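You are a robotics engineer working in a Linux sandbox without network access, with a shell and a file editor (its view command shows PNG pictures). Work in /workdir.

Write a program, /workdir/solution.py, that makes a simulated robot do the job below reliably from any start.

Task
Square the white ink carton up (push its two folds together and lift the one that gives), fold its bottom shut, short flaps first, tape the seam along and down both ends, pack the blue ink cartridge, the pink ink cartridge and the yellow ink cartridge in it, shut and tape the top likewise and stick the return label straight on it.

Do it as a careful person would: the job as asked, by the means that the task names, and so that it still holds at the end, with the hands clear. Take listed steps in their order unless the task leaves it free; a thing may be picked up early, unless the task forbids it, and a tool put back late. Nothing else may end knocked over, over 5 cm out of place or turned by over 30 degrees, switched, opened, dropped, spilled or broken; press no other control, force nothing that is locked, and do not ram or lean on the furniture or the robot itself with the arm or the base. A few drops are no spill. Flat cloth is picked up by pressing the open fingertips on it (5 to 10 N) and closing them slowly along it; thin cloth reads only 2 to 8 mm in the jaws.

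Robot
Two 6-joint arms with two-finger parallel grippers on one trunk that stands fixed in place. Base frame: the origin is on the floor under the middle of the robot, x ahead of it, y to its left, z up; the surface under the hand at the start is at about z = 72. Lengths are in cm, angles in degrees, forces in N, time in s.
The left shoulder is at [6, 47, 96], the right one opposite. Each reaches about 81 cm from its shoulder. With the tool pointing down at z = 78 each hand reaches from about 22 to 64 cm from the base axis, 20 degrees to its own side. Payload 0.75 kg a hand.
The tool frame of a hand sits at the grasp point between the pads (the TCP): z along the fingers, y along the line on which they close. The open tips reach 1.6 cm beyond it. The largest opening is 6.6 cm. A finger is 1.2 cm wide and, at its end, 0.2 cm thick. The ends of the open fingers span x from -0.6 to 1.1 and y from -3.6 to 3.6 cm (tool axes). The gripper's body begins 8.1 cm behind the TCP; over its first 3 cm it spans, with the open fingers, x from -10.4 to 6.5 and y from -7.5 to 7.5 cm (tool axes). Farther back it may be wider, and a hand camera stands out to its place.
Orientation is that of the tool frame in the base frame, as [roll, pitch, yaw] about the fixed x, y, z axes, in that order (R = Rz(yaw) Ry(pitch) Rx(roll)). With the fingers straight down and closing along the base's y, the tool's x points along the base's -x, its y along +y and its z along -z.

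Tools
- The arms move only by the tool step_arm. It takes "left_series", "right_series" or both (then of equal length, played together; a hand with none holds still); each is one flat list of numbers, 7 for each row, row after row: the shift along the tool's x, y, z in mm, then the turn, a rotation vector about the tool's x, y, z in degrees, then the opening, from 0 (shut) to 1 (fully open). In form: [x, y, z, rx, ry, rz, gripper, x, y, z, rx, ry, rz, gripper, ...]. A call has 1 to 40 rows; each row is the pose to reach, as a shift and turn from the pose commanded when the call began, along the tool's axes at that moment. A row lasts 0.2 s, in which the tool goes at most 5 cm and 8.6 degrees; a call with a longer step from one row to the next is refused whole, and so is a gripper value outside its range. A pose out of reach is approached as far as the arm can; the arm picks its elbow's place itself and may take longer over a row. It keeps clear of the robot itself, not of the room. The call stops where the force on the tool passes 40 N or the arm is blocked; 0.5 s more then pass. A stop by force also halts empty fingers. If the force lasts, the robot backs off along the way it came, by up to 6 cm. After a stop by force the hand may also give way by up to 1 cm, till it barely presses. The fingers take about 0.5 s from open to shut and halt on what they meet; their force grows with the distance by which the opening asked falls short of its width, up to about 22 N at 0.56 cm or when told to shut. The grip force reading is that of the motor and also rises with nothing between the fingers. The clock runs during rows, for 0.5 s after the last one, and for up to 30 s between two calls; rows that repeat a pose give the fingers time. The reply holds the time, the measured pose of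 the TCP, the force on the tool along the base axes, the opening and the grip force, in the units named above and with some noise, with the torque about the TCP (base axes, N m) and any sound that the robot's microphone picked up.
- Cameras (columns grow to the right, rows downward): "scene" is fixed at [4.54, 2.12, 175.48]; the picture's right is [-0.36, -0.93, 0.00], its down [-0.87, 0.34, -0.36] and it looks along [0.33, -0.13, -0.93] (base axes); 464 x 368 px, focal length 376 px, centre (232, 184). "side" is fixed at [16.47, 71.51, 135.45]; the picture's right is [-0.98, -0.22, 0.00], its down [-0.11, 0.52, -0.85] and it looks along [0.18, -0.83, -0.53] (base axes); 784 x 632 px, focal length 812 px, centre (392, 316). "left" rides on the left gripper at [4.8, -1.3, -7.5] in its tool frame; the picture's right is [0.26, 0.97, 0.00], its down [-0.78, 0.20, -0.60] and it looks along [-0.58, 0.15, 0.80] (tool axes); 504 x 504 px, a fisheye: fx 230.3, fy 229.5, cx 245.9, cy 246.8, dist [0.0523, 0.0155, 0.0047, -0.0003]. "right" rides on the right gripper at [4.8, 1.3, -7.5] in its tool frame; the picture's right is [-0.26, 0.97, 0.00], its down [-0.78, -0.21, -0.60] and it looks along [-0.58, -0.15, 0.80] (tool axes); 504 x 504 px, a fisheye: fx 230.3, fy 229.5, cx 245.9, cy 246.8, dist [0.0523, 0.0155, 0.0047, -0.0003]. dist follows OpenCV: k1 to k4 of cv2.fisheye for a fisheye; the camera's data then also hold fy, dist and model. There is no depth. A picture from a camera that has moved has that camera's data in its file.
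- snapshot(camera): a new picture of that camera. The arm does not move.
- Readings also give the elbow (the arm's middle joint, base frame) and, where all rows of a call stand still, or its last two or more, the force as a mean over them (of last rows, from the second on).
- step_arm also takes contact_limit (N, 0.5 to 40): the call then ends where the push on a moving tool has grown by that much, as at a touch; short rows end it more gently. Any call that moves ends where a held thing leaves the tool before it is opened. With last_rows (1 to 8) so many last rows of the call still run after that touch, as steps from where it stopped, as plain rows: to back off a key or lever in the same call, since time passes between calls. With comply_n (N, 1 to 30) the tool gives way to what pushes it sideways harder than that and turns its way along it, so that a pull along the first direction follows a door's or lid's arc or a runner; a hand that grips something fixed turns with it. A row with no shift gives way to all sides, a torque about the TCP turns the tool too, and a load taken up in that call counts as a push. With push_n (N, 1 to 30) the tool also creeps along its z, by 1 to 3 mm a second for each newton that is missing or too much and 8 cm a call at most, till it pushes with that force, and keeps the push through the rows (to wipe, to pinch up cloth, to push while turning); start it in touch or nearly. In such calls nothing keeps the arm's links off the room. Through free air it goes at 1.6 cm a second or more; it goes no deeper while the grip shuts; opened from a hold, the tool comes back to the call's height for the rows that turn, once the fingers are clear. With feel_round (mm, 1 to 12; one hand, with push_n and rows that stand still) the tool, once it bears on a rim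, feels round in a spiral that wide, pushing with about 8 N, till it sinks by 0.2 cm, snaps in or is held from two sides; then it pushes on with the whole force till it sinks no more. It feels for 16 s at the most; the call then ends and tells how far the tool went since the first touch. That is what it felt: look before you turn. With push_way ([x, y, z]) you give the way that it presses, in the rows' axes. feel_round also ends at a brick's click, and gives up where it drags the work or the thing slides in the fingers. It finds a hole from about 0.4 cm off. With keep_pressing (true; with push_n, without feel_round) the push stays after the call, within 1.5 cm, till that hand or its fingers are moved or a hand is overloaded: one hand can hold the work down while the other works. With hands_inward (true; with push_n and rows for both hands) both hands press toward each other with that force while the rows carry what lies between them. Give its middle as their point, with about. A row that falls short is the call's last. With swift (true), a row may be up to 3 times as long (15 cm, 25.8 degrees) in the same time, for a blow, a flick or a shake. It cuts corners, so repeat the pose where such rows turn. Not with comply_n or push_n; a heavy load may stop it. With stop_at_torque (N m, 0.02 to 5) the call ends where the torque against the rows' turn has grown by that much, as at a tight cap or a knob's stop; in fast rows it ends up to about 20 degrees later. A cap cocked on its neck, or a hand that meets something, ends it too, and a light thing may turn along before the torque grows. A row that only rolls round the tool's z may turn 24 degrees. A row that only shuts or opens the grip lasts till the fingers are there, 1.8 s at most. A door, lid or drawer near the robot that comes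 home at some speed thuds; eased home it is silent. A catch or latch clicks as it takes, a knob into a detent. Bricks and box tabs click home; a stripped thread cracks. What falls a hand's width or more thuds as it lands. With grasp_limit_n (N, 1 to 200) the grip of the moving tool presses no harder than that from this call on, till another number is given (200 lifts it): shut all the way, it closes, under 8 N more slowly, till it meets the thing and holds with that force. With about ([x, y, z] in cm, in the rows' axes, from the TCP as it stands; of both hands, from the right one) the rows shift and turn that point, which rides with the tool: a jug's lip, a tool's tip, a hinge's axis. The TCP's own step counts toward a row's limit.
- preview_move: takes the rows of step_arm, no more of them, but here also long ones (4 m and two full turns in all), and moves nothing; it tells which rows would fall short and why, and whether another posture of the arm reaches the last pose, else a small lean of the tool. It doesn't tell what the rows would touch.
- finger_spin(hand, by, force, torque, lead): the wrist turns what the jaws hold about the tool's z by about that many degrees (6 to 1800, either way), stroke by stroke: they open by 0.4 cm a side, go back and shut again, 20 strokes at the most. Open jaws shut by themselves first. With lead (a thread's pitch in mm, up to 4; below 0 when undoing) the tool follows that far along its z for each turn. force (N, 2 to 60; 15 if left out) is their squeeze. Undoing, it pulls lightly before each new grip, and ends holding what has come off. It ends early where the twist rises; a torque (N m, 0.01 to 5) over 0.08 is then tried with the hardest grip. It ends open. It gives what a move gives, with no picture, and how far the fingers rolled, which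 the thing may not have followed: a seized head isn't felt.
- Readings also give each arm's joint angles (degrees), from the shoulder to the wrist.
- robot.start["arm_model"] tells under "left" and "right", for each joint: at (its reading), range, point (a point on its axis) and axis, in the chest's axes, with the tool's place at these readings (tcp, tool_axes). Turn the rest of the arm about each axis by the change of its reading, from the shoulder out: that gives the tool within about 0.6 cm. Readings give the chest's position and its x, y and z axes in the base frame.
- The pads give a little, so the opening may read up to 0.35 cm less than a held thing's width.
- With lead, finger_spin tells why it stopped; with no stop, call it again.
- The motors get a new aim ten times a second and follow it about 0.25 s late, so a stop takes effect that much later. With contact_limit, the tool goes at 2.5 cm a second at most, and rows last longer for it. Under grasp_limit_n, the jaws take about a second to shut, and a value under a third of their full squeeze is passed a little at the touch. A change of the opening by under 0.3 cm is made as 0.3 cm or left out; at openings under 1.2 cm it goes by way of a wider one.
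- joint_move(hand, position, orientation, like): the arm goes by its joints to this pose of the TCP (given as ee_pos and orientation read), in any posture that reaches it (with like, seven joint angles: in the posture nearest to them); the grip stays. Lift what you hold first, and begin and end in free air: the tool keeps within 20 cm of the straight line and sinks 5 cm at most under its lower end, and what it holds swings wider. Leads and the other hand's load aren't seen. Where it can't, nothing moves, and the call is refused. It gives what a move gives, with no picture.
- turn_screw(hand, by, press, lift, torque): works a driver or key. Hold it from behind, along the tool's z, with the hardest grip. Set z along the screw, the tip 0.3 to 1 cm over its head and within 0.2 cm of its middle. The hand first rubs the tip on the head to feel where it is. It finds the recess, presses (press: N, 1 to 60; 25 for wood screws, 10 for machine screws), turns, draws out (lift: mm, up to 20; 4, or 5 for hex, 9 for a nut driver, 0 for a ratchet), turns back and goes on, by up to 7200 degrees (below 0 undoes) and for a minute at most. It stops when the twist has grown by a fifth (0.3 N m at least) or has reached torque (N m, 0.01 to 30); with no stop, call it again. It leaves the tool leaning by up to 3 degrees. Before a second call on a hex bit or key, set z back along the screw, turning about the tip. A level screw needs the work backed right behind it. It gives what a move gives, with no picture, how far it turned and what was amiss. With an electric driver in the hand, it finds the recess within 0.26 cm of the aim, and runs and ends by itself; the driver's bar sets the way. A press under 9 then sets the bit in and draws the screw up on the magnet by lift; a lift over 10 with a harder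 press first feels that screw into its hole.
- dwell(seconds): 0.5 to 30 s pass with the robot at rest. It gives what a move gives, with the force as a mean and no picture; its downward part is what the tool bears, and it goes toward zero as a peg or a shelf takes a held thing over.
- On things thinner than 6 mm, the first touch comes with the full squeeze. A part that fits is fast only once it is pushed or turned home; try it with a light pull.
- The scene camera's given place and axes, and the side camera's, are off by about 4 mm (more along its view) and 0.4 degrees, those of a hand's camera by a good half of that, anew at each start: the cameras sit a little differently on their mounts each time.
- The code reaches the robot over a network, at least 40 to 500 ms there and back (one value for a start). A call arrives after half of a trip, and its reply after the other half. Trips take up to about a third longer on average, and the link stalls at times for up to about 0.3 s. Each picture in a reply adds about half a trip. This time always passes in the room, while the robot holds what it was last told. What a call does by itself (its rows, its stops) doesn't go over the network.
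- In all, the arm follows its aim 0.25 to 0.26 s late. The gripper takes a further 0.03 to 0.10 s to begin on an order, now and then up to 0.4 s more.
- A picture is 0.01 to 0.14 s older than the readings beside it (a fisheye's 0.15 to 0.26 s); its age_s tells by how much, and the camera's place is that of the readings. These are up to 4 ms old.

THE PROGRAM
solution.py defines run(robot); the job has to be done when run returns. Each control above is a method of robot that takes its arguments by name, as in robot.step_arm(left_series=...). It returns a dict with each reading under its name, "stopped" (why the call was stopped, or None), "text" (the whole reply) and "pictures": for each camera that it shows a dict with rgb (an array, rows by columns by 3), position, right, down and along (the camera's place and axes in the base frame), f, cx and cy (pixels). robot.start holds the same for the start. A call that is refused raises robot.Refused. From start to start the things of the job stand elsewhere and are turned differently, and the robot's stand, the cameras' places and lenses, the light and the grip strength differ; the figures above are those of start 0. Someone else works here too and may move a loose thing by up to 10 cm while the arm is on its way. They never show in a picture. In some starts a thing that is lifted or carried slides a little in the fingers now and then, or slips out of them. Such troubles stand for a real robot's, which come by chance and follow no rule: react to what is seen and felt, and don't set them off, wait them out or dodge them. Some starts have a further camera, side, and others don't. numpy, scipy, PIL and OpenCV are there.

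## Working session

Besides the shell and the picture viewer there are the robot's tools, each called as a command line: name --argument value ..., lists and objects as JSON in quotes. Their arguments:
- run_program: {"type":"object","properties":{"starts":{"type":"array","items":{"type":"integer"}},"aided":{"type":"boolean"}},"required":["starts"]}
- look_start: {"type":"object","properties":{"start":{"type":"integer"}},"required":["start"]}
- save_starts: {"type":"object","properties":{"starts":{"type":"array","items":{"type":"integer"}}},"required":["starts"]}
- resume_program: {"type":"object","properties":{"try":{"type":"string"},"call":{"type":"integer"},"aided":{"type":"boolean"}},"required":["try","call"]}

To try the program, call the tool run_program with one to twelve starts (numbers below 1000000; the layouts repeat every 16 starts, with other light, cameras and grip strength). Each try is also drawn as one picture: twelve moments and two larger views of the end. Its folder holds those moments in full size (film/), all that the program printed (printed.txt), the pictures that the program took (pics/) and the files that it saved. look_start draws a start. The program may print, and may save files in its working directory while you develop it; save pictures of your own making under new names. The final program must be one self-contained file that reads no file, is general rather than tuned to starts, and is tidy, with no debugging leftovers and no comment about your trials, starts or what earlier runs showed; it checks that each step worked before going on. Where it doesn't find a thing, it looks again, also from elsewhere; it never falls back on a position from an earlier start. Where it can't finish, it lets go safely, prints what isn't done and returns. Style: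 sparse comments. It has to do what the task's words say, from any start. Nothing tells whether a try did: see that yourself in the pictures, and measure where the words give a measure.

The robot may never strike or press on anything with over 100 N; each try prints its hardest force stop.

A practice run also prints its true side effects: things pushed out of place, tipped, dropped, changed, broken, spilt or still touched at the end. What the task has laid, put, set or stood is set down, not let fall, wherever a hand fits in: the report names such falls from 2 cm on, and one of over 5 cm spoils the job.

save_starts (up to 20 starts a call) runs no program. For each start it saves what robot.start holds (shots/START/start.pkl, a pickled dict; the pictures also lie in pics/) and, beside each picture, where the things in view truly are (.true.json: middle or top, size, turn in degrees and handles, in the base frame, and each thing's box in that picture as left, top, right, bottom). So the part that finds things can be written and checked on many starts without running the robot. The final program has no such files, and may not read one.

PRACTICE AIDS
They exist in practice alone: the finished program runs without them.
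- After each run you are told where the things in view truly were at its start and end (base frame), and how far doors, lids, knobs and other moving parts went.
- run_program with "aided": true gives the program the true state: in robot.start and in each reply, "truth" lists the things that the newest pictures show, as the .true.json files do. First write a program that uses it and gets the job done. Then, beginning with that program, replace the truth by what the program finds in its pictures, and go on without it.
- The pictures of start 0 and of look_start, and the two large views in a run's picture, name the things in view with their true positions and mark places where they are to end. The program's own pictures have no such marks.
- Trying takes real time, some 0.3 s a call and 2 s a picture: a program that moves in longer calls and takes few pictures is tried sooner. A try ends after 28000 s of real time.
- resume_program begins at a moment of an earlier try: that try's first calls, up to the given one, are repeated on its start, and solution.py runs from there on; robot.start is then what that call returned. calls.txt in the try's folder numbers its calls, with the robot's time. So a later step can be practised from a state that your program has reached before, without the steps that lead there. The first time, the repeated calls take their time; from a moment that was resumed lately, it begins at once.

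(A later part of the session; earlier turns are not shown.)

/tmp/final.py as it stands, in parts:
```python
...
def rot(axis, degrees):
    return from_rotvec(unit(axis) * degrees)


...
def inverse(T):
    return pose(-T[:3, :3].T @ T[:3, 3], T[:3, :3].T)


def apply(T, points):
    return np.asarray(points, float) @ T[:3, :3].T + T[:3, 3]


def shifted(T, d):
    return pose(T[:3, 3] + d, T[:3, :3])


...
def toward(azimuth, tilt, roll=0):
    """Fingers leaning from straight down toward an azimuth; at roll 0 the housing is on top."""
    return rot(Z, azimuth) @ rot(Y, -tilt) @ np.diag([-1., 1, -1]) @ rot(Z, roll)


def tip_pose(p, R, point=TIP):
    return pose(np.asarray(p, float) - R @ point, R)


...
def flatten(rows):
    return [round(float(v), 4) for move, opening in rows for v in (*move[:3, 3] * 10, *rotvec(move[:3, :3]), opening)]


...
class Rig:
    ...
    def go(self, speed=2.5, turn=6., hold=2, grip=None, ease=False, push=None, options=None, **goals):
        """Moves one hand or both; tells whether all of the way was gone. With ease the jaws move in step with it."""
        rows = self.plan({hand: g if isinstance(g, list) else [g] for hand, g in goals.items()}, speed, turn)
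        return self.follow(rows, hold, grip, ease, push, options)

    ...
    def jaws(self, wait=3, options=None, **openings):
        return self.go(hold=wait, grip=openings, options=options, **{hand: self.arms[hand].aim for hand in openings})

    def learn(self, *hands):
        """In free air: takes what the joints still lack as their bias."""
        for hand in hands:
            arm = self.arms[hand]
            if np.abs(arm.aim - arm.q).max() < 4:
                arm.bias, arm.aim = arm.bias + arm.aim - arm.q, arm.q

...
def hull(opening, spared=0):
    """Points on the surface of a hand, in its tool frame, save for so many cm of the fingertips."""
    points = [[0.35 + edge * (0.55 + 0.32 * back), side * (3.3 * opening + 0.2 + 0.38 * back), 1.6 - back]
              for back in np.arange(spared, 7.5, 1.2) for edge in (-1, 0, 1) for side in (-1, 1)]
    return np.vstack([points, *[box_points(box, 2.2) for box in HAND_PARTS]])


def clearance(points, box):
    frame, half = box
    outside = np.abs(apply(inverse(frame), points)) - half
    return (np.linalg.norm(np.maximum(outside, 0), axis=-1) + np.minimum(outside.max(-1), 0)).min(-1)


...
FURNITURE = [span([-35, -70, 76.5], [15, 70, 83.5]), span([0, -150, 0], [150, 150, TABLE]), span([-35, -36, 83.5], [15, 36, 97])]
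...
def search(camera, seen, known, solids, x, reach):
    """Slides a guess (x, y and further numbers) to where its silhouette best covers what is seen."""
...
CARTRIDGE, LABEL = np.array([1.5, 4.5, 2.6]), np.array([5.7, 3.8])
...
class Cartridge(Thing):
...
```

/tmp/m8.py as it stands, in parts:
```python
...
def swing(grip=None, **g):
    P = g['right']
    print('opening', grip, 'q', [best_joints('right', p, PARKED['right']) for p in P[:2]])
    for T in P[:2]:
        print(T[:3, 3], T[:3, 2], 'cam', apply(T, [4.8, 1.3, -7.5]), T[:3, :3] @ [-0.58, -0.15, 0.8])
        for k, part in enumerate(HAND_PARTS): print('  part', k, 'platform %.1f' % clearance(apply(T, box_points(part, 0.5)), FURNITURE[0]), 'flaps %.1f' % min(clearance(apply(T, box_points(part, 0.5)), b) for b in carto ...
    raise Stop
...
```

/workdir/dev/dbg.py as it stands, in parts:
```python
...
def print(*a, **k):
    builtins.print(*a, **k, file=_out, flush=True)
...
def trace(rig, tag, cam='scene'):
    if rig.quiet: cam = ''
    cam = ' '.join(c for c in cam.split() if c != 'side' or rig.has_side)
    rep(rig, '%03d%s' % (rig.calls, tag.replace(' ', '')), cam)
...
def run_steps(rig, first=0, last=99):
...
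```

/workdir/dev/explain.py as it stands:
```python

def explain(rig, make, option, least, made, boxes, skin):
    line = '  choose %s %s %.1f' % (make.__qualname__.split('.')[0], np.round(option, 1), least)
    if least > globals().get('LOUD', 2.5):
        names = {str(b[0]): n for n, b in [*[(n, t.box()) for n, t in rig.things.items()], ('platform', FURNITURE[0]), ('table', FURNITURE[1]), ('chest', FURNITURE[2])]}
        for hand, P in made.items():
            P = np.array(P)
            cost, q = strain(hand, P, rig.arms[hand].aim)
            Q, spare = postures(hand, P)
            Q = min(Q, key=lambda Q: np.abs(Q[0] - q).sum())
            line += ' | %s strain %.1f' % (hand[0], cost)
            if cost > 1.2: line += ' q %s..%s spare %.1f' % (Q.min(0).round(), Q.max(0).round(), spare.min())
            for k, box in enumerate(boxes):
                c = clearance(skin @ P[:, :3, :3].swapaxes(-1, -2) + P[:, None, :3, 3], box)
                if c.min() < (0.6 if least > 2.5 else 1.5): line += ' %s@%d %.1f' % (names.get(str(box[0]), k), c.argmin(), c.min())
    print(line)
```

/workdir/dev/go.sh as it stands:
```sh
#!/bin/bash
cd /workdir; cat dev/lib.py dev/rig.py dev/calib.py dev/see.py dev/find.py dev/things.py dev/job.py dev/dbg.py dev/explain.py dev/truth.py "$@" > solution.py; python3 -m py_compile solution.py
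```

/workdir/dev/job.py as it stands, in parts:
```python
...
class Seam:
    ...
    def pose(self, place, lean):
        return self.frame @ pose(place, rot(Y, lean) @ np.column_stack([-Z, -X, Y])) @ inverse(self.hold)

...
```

```bash
cd /workdir; cat > dev/e64.py <<'EOF'
def run(robot):
    rig = Rig(robot)
    run_steps(rig, 0, 0)
    for place in ([21.8, -25, 3], [21.8, -32, 3], [21.8, -18, 3], [24, -25, 3]):
        cartridge = Cartridge('blue', CARTRIDGE, *place)
        for side, tilt, lean, shift in ((90, 0, 8, -1.5), (90, 0, 0, 0), (90, 14, 0, 0), (90, 0, -8, 0)):
            if place[1] != -25 and (lean, tilt) != (8, 0): continue
            if place[0] == 24 and (lean, tilt) != (8, 0): continue
            pick = cartridge.frame @ pose(R=rot(Y, lean)) @ tip_pose([0, shift, 0.6], toward(side, tilt))
            path = [shifted(pick, 9 * Z), pick]
            print('==', place, side, tilt, lean, shift, 'platform', clearance(apply(pick, hull(0.8)), FURNITURE[0]))
            try:
                rig.swing(right=path, grip={'right': 0.8})
                rig.learn('right')
                trace(rig, 'over', '')
                print('  q', rig.right.q, 'aim', rig.right.aim, 'bias', rig.right.bias)
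                ok = rig.go(right=pick, speed=1.2)
                trace(rig, 'pick', 'scene')
                print('  ok', ok, 'q', rig.right.q, 'aim', rig.right.aim)
                rig.go(right=path[0], speed=1.5)
            except Again as why: print('again', why)
EOF
bash dev/go.sh dev/e64.py
```

```text
(no output)
```

run_program --starts '[110]' --aided true

```text
start 110: the program ran to its end; ended at 105 s after 56 calls; force stops 0; side effects: none; picture: runs/096_start110/film.png
truly, at the start (base frame, cm): white ink carton middle [46.3, 4.8, 72.2], turned -93.0 degrees; blue ink cartridge middle [24.3, -34.0, 74.6], turned 3.0 degrees; white ink carton inside top [41.8, 5.0, 79.8], turned -93.0 degrees; pink ink cartridge middle [31.0, -34.0, 74.6], turned -2.0 degrees; yellow ink cartridge middle [40.7, -32.0, 74.6], turned 86.0 degrees; return label middle [45.3, 25.5, 79.5], turned -90.0 degrees; white ink carton left bottom flap middle [38.0, 8.8, 72.8], turned to 0.0 degrees (shut 90.0, open 0.0); white ink carton left wall middle [46.5, 8.3, 72.8], turned to 2.0 degrees (shut 90.0, open 0.0); white ink carton front bottom flap middle [37.4, 5.3, 72.2], turned to 0.0 degrees (shut 90.0, open 0.0); label feeder middle [47.9, 25.5, 75.7], turned -90.0 degrees; white ink carton left top flap middle [54.9, 7.8, 72.8], turned to 0.0 degrees (shut 90.0, open 0.0); white ink carton back wall middle [45.4, -10.2, 73.1], turned to 178.0 degrees (shut 90.0, open 0.0); white ink carton right bottom flap middle [36.7, -13.2, 72.4], turned to -0.0 degrees (shut 90.0, open 0.0); white ink carton front top flap middle [55.1, 4.2, 72.2], turned to 0.0 degrees (shut 90.0, open 0.0); white ink carton back bottom flap middle [36.5, -9.7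, 73.1], turned to 0.0 degrees (shut 90.0, open 0.0); white ink carton back top flap middle [54.3, -10.7, 73.1], turned to 0.0 degrees (shut 90.0, open 0.0)
truly, at the end (base frame, cm): white ink carton middle [46.3, 4.8, 72.2], turned -93.0 degrees; blue ink cartridge middle [24.3, -34.0, 74.6], turned 3.0 degrees; white ink carton inside top [41.8, 5.0, 79.8], turned -93.0 degrees; pink ink cartridge middle [31.0, -34.0, 74.6], turned -2.0 degrees; yellow ink cartridge middle [40.7, -32.0, 74.6], turned 86.0 degrees; return label middle [45.3, 25.5, 79.5], turned -90.0 degrees; white ink carton right bottom flap middle [36.7, -13.2, 72.4], turned to -0.0 degrees (shut 90.0, open 0.0); white ink carton back bottom flap middle [36.5, -9.7, 73.1], turned to 0.0 degrees (shut 90.0, open 0.0); white ink carton right wall middle [45.2, -13.7, 72.4], turned to 2.0 degrees (shut 90.0, open 0.0); white ink carton back wall middle [45.4, -10.2, 73.1], turned to 178.0 degrees (shut 90.0, open 0.0); blue tape gun middle [41.2, -47.3, 74.9], turned -2.0 degrees; white ink carton right top flap middle [53.7, -14.2, 72.4], turned to -0.0 degrees (shut 90.0, open 0.0); white ink carton back top flap middle [54.3, -10.7, 73.1], turned to 0.0 degrees (shut 90.0, open 0.0); white ink carton front bottom flap middle [37.4, 5.3, 72.2], turned to 0.0 degrees (shut 90.0, open 0.0); white ink carton left bottom flap middle [38.0, 8.8, 72.8], turned to 0.0 degrees (shut 90.0, open 0.0); white ink carton left wall middle [46.5, 8.3, 72.8], turned to 2.0 degrees (shut 90.0, open 0.0)
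truly, parts that move: white ink carton left bottom flap turns from 90 (shut) to 0 (open) degrees: 0 at the start, 0 to 0 on the way, 0 at the end; white ink carton left wall turns from 90 (shut) to 0 (open) degrees: 2 at the start, 2 to 2 on the way, 2 at the end; white ink carton front bottom flap turns from 90 (shut) to 0 (open) degrees: 0 at the start, 0 to 0 on the way, 0 at the end; white ink carton left top flap turns from 90 (shut) to 0 (open) degrees: 0 at the start, 0 to 0 on the way, 0 at the end; white ink carton back wall turns from 90 (shut) to 0 (open) degrees: 178 at the start, 178 to 178 on the way, 178 at the end; white ink carton right bottom flap turns from 90 (shut) to 0 (open) degrees: -0 at the start, -0 to -0 on the way, -0 at the end; white ink carton front top flap turns from 90 (shut) to 0 (open) degrees: 0 at the start, 0 to 0 on the way, 0 at the end; white ink carton back bottom flap turns from 90 (shut) to 0 (open) degrees: 0 at the start, 0 to 0 on the way, 0 at the end
```

```bash
cd /workdir; cut -c1-300 runs/096_start110/out.txt | tail -46; sed -n 30,45p runs/096_start110/calls.txt
```

```text
survey q0.79 pink c 31.4,-34.1,-0.9 err 0.4,-0.1,1.1 | off -13.6,-9.1,-0.9 
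survey q0.58 yellow 41.2,-32.1,81.2 err 0.5,-0.1,-4.8 | off -3.8,-7.1,81.2 
ck after 0 28 t 51 real 90
== [21.8, -25, 3] 90 0 8 -1.5 platform 1.7488975397241524
029over l 29.8,52.1,107.8 lag -0.0,-0.0,0.3 F 0,-0,1 | r 22.3,-26.6,84.2 lag -0.0,-0.0,-0.0 F 2,1,1 |  C=[46.3, 4.8, 72.2]/-93/0 LW=2
  q [ 47.7    0.85 131.92   6.39  53.18 -49.32] aim [ 47.7    0.85 131.92   6.39  53.18 -49.32] bias [ 0.27 -0.23  0.27  0.67 -0.09 -0.25]
  !! 30 ["right hand out of reach, approached as far as the arm can: row 5 (row 5: the arm would meet the robot's body; short by 1.0 cm and 0.0 degrees)"]
030pick l 29.9,52.1,107.8 lag -0.0,-0.1,0.3 F -0,-0,0 | r 22.1,-26.4,79.5 lag -0.1,-0.2,-1.2 F 2,2,2 |  C=[46.3, 4.8, 72.2]/-93/0 LW=2
  ok False q [ 48.2    8.25 134.62   7.79  42.48 -50.82] aim [ 47.87  10.48 134.95   8.41  40.59 -51.77]
== [21.8, -25, 3] 90 0 0 0 platform 0.7000000000000028
033over l 29.9,52.1,107.8 lag -0.0,-0.1,0.2 F -0,-0,-0 | r 21.7,-24.9,85.2 lag 0.0,-0.0,-0.0 F 0,2,-1 |  C=[46.3, 4.8, 72.2]/-93/0 LW=2
  q [ 55.    -2.85 133.32  -0.01  49.38 -38.22] aim [ 55.    -2.85 133.32  -0.01  49.38 -38.22] bias [ 0.04  1.41  0.88  0.68 -2.2  -0.26]
  !! 34 ["right hand out of reach, approached as far as the arm can: row 4 (row 4: the arm would meet the robot's body; short by 0.7 cm and 0.0 degrees)"]
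034pick l 29.9,52.1,107.8 lag -0.0,-0.1,0.2 F 0,-0,-0 | r 21.7,-25.1,81.5 lag 0.0,0.2,-0.9 F 1,1,3 |  C=[46.3, 4.8, 72.2]/-93/0 LW=2
  ok False q [ 54.9    2.85 136.12  -0.41  40.88 -37.52] aim [ 54.89   4.69 136.2   -0.    39.03 -38.22]
== [21.8, -25, 3] 90 14 0 0 platform 0.03349040874451248
037over l 29.9,52.1,107.8 lag -0.0,-0.0,0.2 F 0,0,1 | r 21.7,-25.1,85.2 lag 0.0,0.0,0.0 F -1,-1,-1 |  C=[46.3, 4.8, 72.2]/-93/0 LW=2
  q [ 47.1   -9.05 141.62  15.69  38.38 -57.32] aim [ 47.1   -9.05 141.62  15.69  38.38 -57.32] bias [-0.21  3.61  1.31  2.15 -4.34 -2.22]
  !! near platform right 0.0
  !! 38 ["right hand out of reach, approached as far as the arm can: row 4 (row 4: the arm would meet the robot's body; short by 1.5 cm and 0.0 degrees)"]
038pick l 29.8,52.1,107.8 lag -0.0,-0.0,0.2 F -0,1,-0 | r 21.9,-25.5,82.0 lag -0.1,0.5,-1.4 F 1,1,3 |  C=[46.3, 4.8, 72.2]/-93/0 LW=2
  ok False q [ 46.7   -3.45 144.32  17.99  30.28 -60.32] aim [ 46.98  -0.11 144.52  21.87  27.32 -64.7 ]
== [21.8, -25, 3] 90 0 -8 0 platform -0.45114210737742155
041over l 29.9,52.1,107.9 lag -0.0,-0.0,0.2 F 0,1,0 | r 21.3,-24.9,85.2 lag 0.0,0.0,0.0 F 0,-1,-1 |  C=[46.3, 4.8, 72.2]/-93/0 LW=2
  q [ 60.1   -5.35 136.52  -7.71  45.38 -28.72] aim [ 60.1   -5.35 136.52  -7.71  45.38 -28.72] bias [-0.1   5.12  2.49 -0.16 -7.48  0.91]
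  !! near platform right -0.5
  !! 42 ["right hand out of reach, approached as far as the arm can: row 3 (row 3: the arm would meet the robot's body; short by 0.8 cm and 0.0 degrees)"]
042pick l 29.9,52.1,107.9 lag -0.0,-0.0,0.2 F -1,1,0 | r 21.2,-25.1,82.8 lag 0.3,0.2,-1.1 F 0,1,5 |  C=[46.3, 4.8, 72.2]/-93/0 LW=2
  ok False q [ 60.3   -2.05 139.02  -9.01  39.38 -27.02] aim [ 60.14   0.38 139.06  -9.84  37.03 -25.88]
== [21.8, -32, 3] 90 0 8 -1.5 platform 1.7488975397241524
045over l 29.9,52.1,107.9 lag -0.0,-0.0,0.2 F 0,1,-0 | r 22.1,-33.6,85.3 lag -0.0,-0.0,-0.0 F 1,1,-2 |  C=[46.3, 4.8, 72.2]/-93/0
  q [ 36.8   -9.15 140.72   4.59  55.08 -58.02] aim [ 36.8   -9.15 140.72   4.59  55.08 -58.02] bias [ -0.4    6.98   3.39   0.8  -10.08  -1.23]
  !! 46 ["right hand out of reach, approached as far as the arm can: row 5 (row 5: the arm would meet the robot's body; short by 0.8 cm and 0.0 degrees)"]
046pick l 29.9,52.1,107.9 lag -0.0,-0.0,0.2 F -0,0,0 | r 21.6,-34.1,80.8 lag 0.4,0.6,-1.3 F 2,2,3 |  C=[46.3, 4.8, 72.2]/-93/0
  ok False q [ 36.4   -2.15 145.32   5.59  43.38 -59.92] aim [ 36.62   1.84 144.47   6.38  40.49 -61.04]
== [21.8, -18, 3] 90 0 8 -1.5 platform 1.7488975397241524
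049over l 29.9,52.1,107.9 lag -0.0,0.0,0.2 F 0,1,0 | r 22.3,-20.1,83.5 lag -0.0,-0.0,-0.0 F -0,-2,0 |  C=[46.3, 4.8, 72.2]/-93/0 LW=2
  q [ 55.4   10.05 121.02   6.89  54.68 -41.12] aim [ 55.4   10.05 121.02   6.89  54.68 -41.12] bias [ 0.13  6.16  2.71  1.65 -9.23 -1.85]
  !! 50 ["right hand out of reach, approached as far as the arm can: row 4 (row 4: the arm would meet the robot's body; short by 0.8 cm and 0.0 degrees)"]
050pick l 29.9,52.1,107.9 lag -0.0,0.0,0.2 F 0,0,0 | r 22.1,-20.1,80.0 lag 0.0,0.4,-1.2 F 1,1,2 |  C=[46.3, 4.8, 72.2]/-93/0 LW=2
  ok False q [ 55.7   14.15 123.82   7.49  46.88 -41.82] aim [ 55.7   16.74 122.91   8.45  45.81 -43.15]
== [24, -25, 3] 90 0 8 -1.5 platform 3.203614332706196
053over l 29.9,52.1,107.9 lag -0.0,0.0,0.2 F 1,0,-0 | r 24.3,-25.9,85.7 lag 0.0,-0.0,0.0 F 0,1,-1 |  C=[46.3, 4.8, 72.2]/-93/0 LW=2
  q [ 45.2    1.45 127.32   6.49  56.78 -51.82] aim [ 45.2    1.45 127.32   6.49  56.78 -51.82] bias [ -0.24   7.73   4.42   1.73 -11.9   -2.36]
054pick l 29.9,52.1,107.9 lag -0.0,0.0,0.2 F -0,-0,0 | r 23.2,-28.2,76.1 lag 0.9,1.7,-0.9 F -2,-2,0 |  C=[46.3, 4.8, 72.2]/-93/0 LW=2
  ok True q [ 44.4   14.25 136.32   7.59  35.48 -54.62] aim [ 44.83  18.16 132.29   9.11  35.87 -55.86]
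30 60.7 s step_arm
31 60.9 s snapshot
32 63.4 s step_arm
33 65.5 s step_arm
34 67.0 s step_arm
35 67.2 s snapshot
36 69.5 s step_arm
37 72.8 s step_arm
38 74.3 s step_arm
39 74.5 s snapshot
40 76.9 s step_arm
41 79.2 s step_arm
42 80.5 s step_arm
43 80.8 s snapshot
44 82.8 s step_arm
45 85.1 s step_arm
```

```bash
cd /workdir; grep -h "out of reach" runs/0[6-9]*/out.txt | grep -v "^$" | sed 's/.*\["//' | cut -c1-170 | sort | uniq -c | sort -rn | head -12; grep -l "out of reach" runs/0[6-9]*/out.txt | tr '\n' ' '; grep -n "^TIP\|^PARKED" dev/*.py | grep -v "_0" | head -4
cat > dev/e65.py <<'EOF'
def run(robot):
    rig = Rig(robot)
    arm = rig.right
    rig.swing(right=[tip_pose([27, -27, 90], toward(90, 0)), tip_pose([27, -27, 86], toward(90, 0))])
    out = []
    for opening in (0.8, 0.):
        rig.jaws(right=opening)
        for yaw, lean in ((90, 0), (90, 16), (90, 32), (90, -8), (0, 0), (0, 20), (45, 0), (180, 0)) if opening else ((90, 0), (90, 16)):
            for x in (20, 22, 23.5, 25):
                R = rot(Y, lean) @ toward(yaw, 0)
                zs = np.arange(91, 73.9, -0.5)
                rows = flatten((inverse(arm.sent) @ tip_pose([x, -27, z], R), opening) for z in zs)
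                r = robot.preview_move(right_series=rows)
                m = re.search(r'row (\d+)', r['text'])
                if not out: print(r['text'], list(r))
                out.append((opening, yaw, lean, x, zs[int(m[1]) - 1] if m else None))
                print(out[-1], r['text'][:200].replace('\n', ' '))
    pickle.dump(out, open('body.pkl', 'wb'))
EOF
bash dev/go.sh dev/e65.py
```

```text
      7 left hand out of reach, approached as far as the arm can: row 1 (row 1: the arm would meet the robot's body; short by 0.5 cm and 0.0 degrees)"]
      5 left hand out of reach, approached as far as the arm can: row 1 (row 1: the arm would meet the robot's body; short by 0.7 cm and 0.0 degrees)"]
      4 left hand out of reach, approached as far as the arm can: row 1 (row 1: the arm would meet the robot's body; short by 0.7 cm and 1.0 degrees)"]
      4 left hand out of reach, approached as far as the arm can: row 1 (row 1: the arm would meet the robot's body; short by 0.6 cm and 1.0 degrees)"]
      4 left hand out of reach, approached as far as the arm can: row 1 (row 1: the arm would meet the robot's body; short by 0.5 cm and 1.0 degrees)"]
      3 right hand out of reach, approached as far as the arm can: row 4 (row 4: the arm would meet the robot's body; short by 0.6 cm and 0.0 degrees)"]
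      3 left hand out of reach, approached as far as the arm can: row 1 (row 1: the arm would meet the robot's body; short by 0.6 cm and 0.0 degrees)"]
      2 left hand out of reach, approached as far as the arm can: row 2 (row 2: the arm would meet the robot's body; short by 1.2 cm and 0.0 degrees)"]
      2 left hand out of reach, approached as far as the arm can: row 1 (row 1: the arm would meet the robot's body; short by 0.8 cm and 1.0 degrees)"]
      1 right hand out of reach, approached as far as the arm can: row 9 (row 9: the arm would meet the robot's body; short by 0.4 cm and 2.0 degrees)"]
      1 right hand out of reach, approached as far as the arm can: row 8 (row 8: the arm would meet the robot's body; short by 0.4 cm and 0.0 degrees)"]
      1 right hand out of reach, approached as far as the arm can: row 5 (row 5: the arm would meet the robot's body; short by 1.3 cm and 0.0 degrees)"]
runs/060_start11/out.txt runs/071_start0/out.txt runs/071_start3/out.txt runs/071_start9/out.txt runs/073_start0/out.txt runs/073_start9/out.txt runs/074_start0/out.txt runs/082_start0/out.txt runs/082_start1/out.txt runs/082_start12/out.txt runs/082_start3/out.txt runs/082_start7/out.txt runs/085_start0/out.txt runs/085_start12/out.txt runs/085_start2/out.txt runs/085_start3/out.txt runs/086_start21/out.txt runs/086_start24/out.txt runs/086_start30/out.txt runs/091_start44/out.txt runs/091_start46/out.txt runs/091_start71/out.txt runs/092_start38/out.txt runs/092_start39/out.txt runs/092_start40/out.txt runs/092_start60/out.txt runs/092_start62/out.txt runs/096_start110/out.txt dev/calib.py:3:PARKED = {'left': np.array([12., -30, 112, 0, 85, 0]), 'right': np.array([-12., -30, 112, 0, 85, 0])}
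dev/lib.py:15:TIP = np.array([0.35, 0, 1.6])
```

run_program --starts '[110]' --aided true

```text
start 110: the program ran to its end; ended at 18 s after 43 calls; force stops 0; side effects: none; picture: runs/097_start110/film.png
truly, at the start (base frame, cm): white ink carton middle [46.3, 4.8, 72.2], turned -93.0 degrees; blue ink cartridge middle [24.3, -34.0, 74.6], turned 3.0 degrees; white ink carton inside top [41.8, 5.0, 79.8], turned -93.0 degrees; pink ink cartridge middle [31.0, -34.0, 74.6], turned -2.0 degrees; yellow ink cartridge middle [40.7, -32.0, 74.6], turned 86.0 degrees; return label middle [45.3, 25.5, 79.5], turned -90.0 degrees; white ink carton left bottom flap middle [38.0, 8.8, 72.8], turned to 0.0 degrees (shut 90.0, open 0.0); white ink carton left wall middle [46.5, 8.3, 72.8], turned to 2.0 degrees (shut 90.0, open 0.0); white ink carton front bottom flap middle [37.4, 5.3, 72.2], turned to 0.0 degrees (shut 90.0, open 0.0); label feeder middle [47.9, 25.5, 75.7], turned -90.0 degrees; white ink carton left top flap middle [54.9, 7.8, 72.8], turned to 0.0 degrees (shut 90.0, open 0.0); white ink carton back wall middle [45.4, -10.2, 73.1], turned to 178.0 degrees (shut 90.0, open 0.0); white ink carton right bottom flap middle [36.7, -13.2, 72.4], turned to -0.0 degrees (shut 90.0, open 0.0); white ink carton front top flap middle [55.1, 4.2, 72.2], turned to 0.0 degrees (shut 90.0, open 0.0); white ink carton back bottom flap middle [36.5, -9.7, 73.1], turned to 0.0 degrees (shut 90.0, open 0.0); white ink carton back top flap middle [54.3, -10.7, 73.1], turned to 0.0 degrees (shut 90.0, open 0.0)
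truly, at the end (base frame, cm): white ink carton middle [46.3, 4.8, 72.2], turned -93.0 degrees; blue ink cartridge middle [24.3, -34.0, 74.6], turned 3.0 degrees; white ink carton inside top [41.8, 5.0, 79.8], turned -93.0 degrees; pink ink cartridge middle [31.0, -34.0, 74.6], turned -2.0 degrees; yellow ink cartridge middle [40.7, -32.0, 74.6], turned 86.0 degrees; return label middle [45.3, 25.5, 79.5], turned -90.0 degrees; white ink carton left bottom flap middle [38.0, 8.8, 72.8], turned to 0.0 degrees (shut 90.0, open 0.0); white ink carton left wall middle [46.5, 8.3, 72.8], turned to 2.0 degrees (shut 90.0, open 0.0); white ink carton front bottom flap middle [37.4, 5.3, 72.2], turned to 0.0 degrees (shut 90.0, open 0.0); white ink carton right bottom flap middle [36.7, -13.2, 72.4], turned to -0.0 degrees (shut 90.0, open 0.0); label feeder middle [47.9, 25.5, 75.7], turned -90.0 degrees; white ink carton back bottom flap middle [36.5, -9.7, 73.1], turned to 0.0 degrees (shut 90.0, open 0.0); white ink carton left top flap middle [54.9, 7.8, 72.8], turned to 0.0 degrees (shut 90.0, open 0.0); white ink carton front top flap middle [55.1, 4.2, 72.2], turned to 0.0 degrees (shut 90.0, open 0.0); white ink carton right wall middle [45.2, -13.7, 72.4], turned to 2.0 degrees (shut 90.0, open 0.0); white ink carton back wall middle [45.4, -10.2, 73.1], turned to 178.0 degrees (shut 90.0, open 0.0)
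truly, parts that move: white ink carton left bottom flap turns from 90 (shut) to 0 (open) degrees: 0 at the start, 0 to 0 on the way, 0 at the end; white ink carton left wall turns from 90 (shut) to 0 (open) degrees: 2 at the start, 2 to 2 on the way, 2 at the end; white ink carton front bottom flap turns from 90 (shut) to 0 (open) degrees: 0 at the start, 0 to 0 on the way, 0 at the end; white ink carton left top flap turns from 90 (shut) to 0 (open) degrees: 0 at the start, 0 to 0 on the way, 0 at the end; white ink carton back wall turns from 90 (shut) to 0 (open) degrees: 178 at the start, 178 to 178 on the way, 178 at the end; white ink carton right bottom flap turns from 90 (shut) to 0 (open) degrees: -0 at the start, -0 to -0 on the way, -0 at the end; white ink carton front top flap turns from 90 (shut) to 0 (open) degrees: 0 at the start, 0 to 0 on the way, 0 at the end; white ink carton back bottom flap turns from 90 (shut) to 0 (open) degrees: 0 at the start, 0 to 0 on the way, 0 at the end
```

```bash
cd /workdir; head -3 runs/097_start110/out.txt | cut -c1-700; grep "^(" runs/097_start110/out.txt | cut -c1-150; for f in runs/09[12]*/out.txt runs/086*/out.txt; do grep -H -B2 -A1 "out of reach" $f | cut -c1-230; done | head -60
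```

```text
right hand would fall short: row 17, 18, 19, 20, 21, 22, 23, 24, 25, 26, 27, 28, 29, 30, 31, 32, 33, 34, 35 (row 17: the arm would meet the robot's body; short by 0.3 cm and 0.0 degrees; no clear posture reaches the last pose from here) ['stopped', 'text', 'right hand would fall short', 'truth', 'pictures']
(0.8, 90, 0, 20, np.float64(83.0)) right hand would fall short: row 17, 18, 19, 20, 21, 22, 23, 24, 25, 26, 27, 28, 29, 30, 31, 32, 33, 34, 35 (row 17: the arm would meet the robot's body; short by 0.3 cm and 0.0 degrees; no clear post
(0.8, 90, 0, 22, np.float64(78.5)) right hand would fall short: row 26, 27, 28, 29, 30, 31, 32, 33, 34, 35 (row 26: the arm would meet the robot's body; short by 0.6 cm and 0.0 degrees; no clear posture reaches the last pose from here;
(0.8, 90, 0, 20, np.float64(83.0)) right hand would fall short: row 17, 18, 19, 20, 21, 22, 23, 24, 25, 26, 27, 28, 29, 30, 31, 32, 33, 34, 35 (row 17
(0.8, 90, 0, 22, np.float64(78.5)) right hand would fall short: row 26, 27, 28, 29, 30, 31, 32, 33, 34, 35 (row 26: the arm would meet the robot's bod
(0.8, 90, 0, 23.5, np.float64(74.0)) right hand would fall short: row 35 (row 35: the arm would meet the robot's body; short by 0.4 cm and 0.0 degrees
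(0.8, 90, 0, 25, None) every row is in reach
(0.8, 90, 16, 20, np.float64(82.0)) right hand would fall short: row 19, 20, 21, 22, 23, 24, 25, 26, 27, 28, 29, 30, 31, 32, 33, 34, 35 (row 19: the a
(0.8, 90, 16, 22, None) every row is in reach
(0.8, 90, 16, 23.5, None) every row is in reach
(0.8, 90, 16, 25, None) every row is in reach
(0.8, 90, 32, 20, None) every row is in reach
(0.8, 90, 32, 22, None) every row is in reach
(0.8, 90, 32, 23.5, None) every row is in reach
(0.8, 90, 32, 25, None) every row is in reach
(0.8, 90, -8, 20, np.float64(83.0)) right hand would fall short: row 17, 18, 19, 20, 21, 22, 23, 24, 25, 26, 27, 28, 29, 30, 31, 32, 33, 34, 35 (row 1
(0.8, 90, -8, 22, np.float64(80.0)) right hand would fall short: row 23, 24, 25, 26, 27, 28, 29, 30, 31, 32, 33, 34, 35 (row 23: the arm would meet th
(0.8, 90, -8, 23.5, np.float64(77.0)) right hand would fall short: row 29, 30, 31, 32, 33, 34, 35 (row 29: the arm would meet the robot's body; short 
(0.8, 90, -8, 25, np.float64(75.0)) right hand would fall short: row 33, 34, 35 (row 33: the arm would meet the robot's body; short by 0.6 cm and 0.0 
(0.8, 0, 0, 20, np.float64(74.0)) right hand would fall short: row 35 (row 35: the arm would meet the robot's body; short by 0.7 cm and 0.0 degrees; n
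(0.8, 0, 0, 22, np.float64(74.0)) right hand would fall short: row 35 (row 35: the arm would meet the robot's body; short by 0.7 cm and 0.0 degrees; n
(0.8, 0, 0, 23.5, None) every row is in reach
(0.8, 0, 0, 25, None) every row is in reach
(0.8, 0, 20, 20, None) every row is in reach
(0.8, 0, 20, 22, None) every row is in reach
(0.8, 0, 20, 23.5, None) every row is in reach
(0.8, 0, 20, 25, None) every row is in reach
(0.8, 45, 0, 20, np.float64(82.0)) right hand would fall short: row 19, 20, 21, 22, 23, 24, 25, 26, 27, 28, 29, 30, 31, 32, 33, 34, 35 (row 19: the ar
(0.8, 45, 0, 22, np.float64(77.5)) right hand would fall short: row 28, 29, 30, 31, 32, 33, 34, 35 (row 28: the arm would meet the robot's body; short
(0.8, 45, 0, 23.5, None) every row is in reach
(0.8, 45, 0, 25, None) every row is in reach
(0.8, 180, 0, 20, np.float64(77.5)) right hand would fall short: row 28, 29, 30, 31, 32, 33, 34, 35 (row 28: the arm would meet the robot's body; shor
(0.8, 180, 0, 22, None) every row is in reach
(0.8, 180, 0, 23.5, None) every row is in reach
(0.8, 180, 0, 25, None) every row is in reach
(0.0, 90, 0, 20, np.float64(75.5)) right hand would fall short: row 32, 33, 34, 35 (row 32: the arm would meet the robot's body; short by 0.7 cm and 0
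(0.0, 90, 0, 22, np.float64(74.0)) right hand would fall short: row 35 (row 35: the arm would meet the robot's body; short by 0.4 cm and 0.0 degrees; 
(0.0, 90, 0, 23.5, np.float64(74.0)) right hand would fall short: row 35 (row 35: the arm would meet the robot's body; short by 0.4 cm and 0.0 degrees
(0.0, 90, 0, 25, None) every row is in reach
(0.0, 90, 16, 20, None) every row is in reach
(0.0, 90, 16, 22, None) every row is in reach
(0.0, 90, 16, 23.5, None) every row is in reach
(0.0, 90, 16, 25, None) every row is in reach
runs/091_start44/out.txt-find q0.88 carton 33.9,-18.7,163.8,96.3,88,-51,99,107 err -0.6,-5.8,-0.2,6.3,nan,nan,nan,nan | off -0.1,-0.0,-0.1 
runs/091_start44/out.txt-  choose steer [ -1.    0.5  60.  -20. ] 6.3 | l strain 0.3 chest@0 0.5 | r strain 0.3
runs/091_start44/out.txt:  !! 458 ["left hand out of reach, approached as far as the arm can: row 8 (row 8: the arm would meet the robot's body; short by 1.0 cm and 1.0 degrees)"]
runs/091_start44/out.txt-confirm q0.88 carton 34.3,-20.6,172.3,95.2,88,-62,99,107 err -0.0,-6.1,0.3,2.6,nan,nan,nan,nan | off 0.5,-2.0,8.5 scene
--
runs/091_start44/out.txt-  choose steer [ -1.   1.  60. -20.] 19.5 | l strain 0.8 platform@0 -1.0 chest@0 -1.8 label@5 -0.5 | r strain 0.8
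runs/091_start44/out.txt-  !! near platform left -1.0
runs/091_start44/out.txt:  !! 470 ["left hand out of reach, approached as far as the arm can: row 11 (row 11: the arm would meet the robot's body; short by 2.6 cm and 3.0 degrees)"]
runs/091_start44/out.txt-confirm q0.87 carton 35.3,-23.0,182.6,94.5,88,-80,99,107 err 1.1,-6.5,-0.4,1.9,nan,nan,nan,nan | off 1.0,-2.3,10.0 scene
runs/091_start46/out.txt-find q0.90 carton 36.6,-8.9,158.1,92.4,85,64,88,-63 err 1.0,1.1,0.1,2.4,nan,nan,nan,-22 | off -3.2,-5.0,31.0 
runs/091_start46/out.txt-  choose steer [-1.   0.7 60.   0. ] 2.7 | l strain 0.3 | r strain 0.6
runs/091_start46/out.txt:  !! 510 ["left hand out of reach, approached as far as the arm can: row 8 (row 8: the arm would meet the robot's body; short by 1.3 cm and 2.0 degrees)"]
runs/091_start46/out.txt-confirm q0.90 carton 36.6,-8.9,158.3,92.5,85,68,88,-67 err 0.7,1.3,0.3,-0.1,-12,74,26,-25 | off 0.0,0.1,0.2 scene
runs/091_start71/out.txt- 361 7.2,1.2,24.2 p-0,-4 at 7.0,-0.4,1.0 ang 25,-1,0 lag -0.0,0.0,0.0 fit 45,-5,-7 19.3,1.5 0.15 o2.20 F -5,5,3 rip
runs/091_start71/out.txt- 363 10.0,1.2,28.0 p-0,-4 at 9.8,-0.4,0.9 ang 29,-1,0 lag 0.0,0.1,-0.0 fit 46,-5,-7 19.4,1.5 0.14 o2.20 F -5,4,3
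runs/091_start71/out.txt:  !! 364 ['right hand out of reach, approached as far as the arm can: row 18 (row 18: the arm is stretched; short by 0.4 cm and 1.0 degrees)']
runs/091_start71/out.txt- 365 13.2,1.2,61.0 p0,0 at 14.4,-0.1,-1.3 ang 52,1,2 lag -0.8,-0.1,1.4 fit 45,-1,-4 19.5,1.5 0.17 o2.16 F -3,2,-4
runs/091_start71/out.txt:  !! 366 ['right hand out of reach, approached as far as the arm can: row 2 (row 2: the arm is stretched; short by 0.8 cm and 4.0 degrees)']
runs/091_start71/out.txt- 367 13.2,-0.7,61.0 p0,0 at 13.8,-0.0,-1.1 ang 56,1,1 lag -1.3,-0.1,1.7 fit 45,-0,-4 19.5,1.5 0.19 o2.16 F -1,1,-3
runs/092_start38/out.txt- 478 12.5,-6.2,61.0 p-3,-0 at 14.3,1.0,-8.8 ang 55,3,4 lag -0.0,0.0,0.0 fit 40,5,3 19.0,1.2 0.18 o2.20 F -2,3,-1
runs/092_start38/out.txt-  !! near platform right -3.0
runs/092_start38/out.txt:  !! 479 ["right hand out of reach, approached as far as the arm can: row 1 (row 1: the arm would meet the robot's body; short by 1.6 cm and 2.0 degrees)"]
runs/092_start38/out.txt- 480 15.5,-8.8,61.0 p0,0 at 14.1,1.0,-8.8 ang 55,3,4 lag 0.2,-0.2,0.0 fit 40,4,4 19.0,1.2 0.19 o2.20 F -4,4,0
runs/092_start39/out.txt- 492 12.5,-6.2,61.0 p-3,-0 at 13.8,0.5,-5.7 ang 59,1,3 lag 0.0,0.0,0.0 fit 34,7,4 19.2,2.5 0.12 o1.98 F 6,1,-0
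runs/092_start39/out.txt-  !! near platform right -0.1
runs/092_start39/out.txt:  !! 493 ["right hand out of reach, approached as far as the arm can: row 2 (row 2: the arm would meet the robot's body; short by 1.1 cm and 1.0 degrees)"]
runs/092_start39/out.txt- 494 15.0,-5.7,61.0 p0,0 at 13.7,0.5,-5.9 ang 61,2,2 lag 1.1,-0.3,0.2 fit 34,7,4 19.2,2.5 0.13 o1.98 F -9,10,7
runs/092_start40/out.txt- 487 12.5,-1.6,61.0 p-5,-0 at 12.5,0.0,-2.1 ang 61,-1,-0 lag -0.0,0.0,0.1 fit 38,4,-4 19.5,2.2 0.15 o1.91 F 11,-4,-6 rip rip
runs/092_start40/out.txt- 489 12.5,-4.2,61.0 p-5,-0 at 12.6,-0.1,-2.2 ang 59,-0,2 lag 0.0,0.0,0.0 fit 37,4,-3 19.6,2.3 0.14 o1.91 F 2,5,0
runs/092_start40/out.txt:  !! 490 ["right hand out of reach, approached as far as the arm can: row 8 (row 8: the arm would meet the robot's body; short by 0.4 cm and 0.0 degrees)"]
runs/092_start40/out.txt- 491 12.5,-6.2,61.0 p-5,-0 at 12.6,-0.2,-5.4 ang 60,-1,2 lag 0.1,0.0,-0.0 fit 36,4,-3 19.5,2.2 0.13 o1.91 F 11,-0,1 rip snap rip
runs/092_start60/out.txt-confirm q0.92 gun 61.4,-21.2,120.0 err 0.0,-0.1,-0.0 | off -0.2,0.2,0.3 right
runs/092_start60/out.txt-  !! limits right [ 6.64 69.39 11.23  0.   88.14 66.97] [ 6.77 80.63 13.04  0.16 96.6  67.12]
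runs/092_start60/out.txt:  !! 237 ['right hand out of reach, approached as far as the arm can: row 5 (row 5: joint 2 at its end (1 is at the shoulder); short by 1.2 cm and 0.0 degrees)']
runs/092_start60/out.txt-  choose gun_path [-10   0] 2.5
--
runs/092_start60/out.txt-confirm q0.91 gun 61.3,-21.4,119.6 err -0.3,-0.2,0.6 | off -0.4,0.1,0.5 right
runs/092_start60/out.txt-  !! limits right [ 6.71 71.5  11.23  0.   88.14 67.63] [ 6.71 80.63 11.23  0.   97.27 67.63]
runs/092_start60/out.txt:  !! 251 ['right hand out of reach, approached as far as the arm can: row 7 (row 7: joint 2 at its end (1 is at the shoulder); short by 1.2 cm and 0.0 degrees)']
runs/092_start60/out.txt-  choose gun_path [-10   0] 2.5
runs/092_start62/out.txt-  choose steer [ -1.   1.  40. -20.] 29.0 | l strain 0.9 platform@0 -1.3 chest@0 -4.9 | r strain 0.3
runs/092_start62/out.txt-  !! near platform left -1.2
runs/092_start62/out.txt:  !! 575 ["left hand out of reach, approached as far as the arm can: row 18 (row 18: the arm would meet the robot's body; short by 2.0 cm and 1.0 degrees)"]
runs/092_start62/out.txt-  !! near platform left -1.2
runs/092_start62/out.txt-  !! refused
runs/092_start62/out.txt-  !! near platform left -0.2
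runs/092_start62/out.txt:  !! 577 ["left hand out of reach, approached as far as the arm can: row 3 (row 3: the arm would meet the robot's body; short by 1.6 cm and 4.0 degrees)"]
runs/092_start62/out.txt:  !! 578 ["left hand out of reach, approached as far as the arm can: row 1 (row 1: the arm would meet the robot's body; short by 0.9 cm and 2.0 degrees)"]
runs/092_start62/out.txt-  !! near platform left -1.2
runs/092_start62/out.txt:  !! 579 ["left hand out of reach, approached as far as the arm can: row 1 (row 1: the arm would meet the robot's body; short by 1.1 cm and 2.0 degrees)"]
runs/092_start62/out.txt-Again: an arm did not get where it should.
runs/092_start62/out.txt-  !! near platform left -0.2
runs/092_start62/out.txt:  !! 580 ["left hand out of reach, approached as far as the arm can: row 1 (row 1: the arm would meet the robot's body; short by 1.2 cm and 3.0 degrees)"]
runs/092_start62/out.txt-  !! near platform left -0.4
--
runs/092_start62/out.txt-  choose steer [ -1.   1.  40. -20.] 11.4 | l strain 0.9 | r strain 10.2 q [  13.   46.   21.   40.   63. -113.]..[ 20.  74.  78.  46.  91. -98.] spare 0.2
runs/092_start62/out.txt-  !! limits right [ 15.73  -8.    20.56   0.    88.   -98.7 ] [20.   73.96 92.   39.6  91.37  0.  ]
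runs/092_start62/out.txt:  !! 613 ['right hand out of reach, approached as far as the arm can: row 3 (row 3: joint 2 at its end (1 is at the shoulder); short by 0.7 cm and 2.0 degrees)']
runs/092_start62/out.txt-  !! confirm carton not seen 0.45
runs/086_start21/out.txt-find q0.91 carton 34.5,-14.0,154.9,95.3,88,-53,87,105 err -0.9,-4.0,-0.1,5.3,nan,nan,nan,nan | off -5.0,-9.4,27.6 
```

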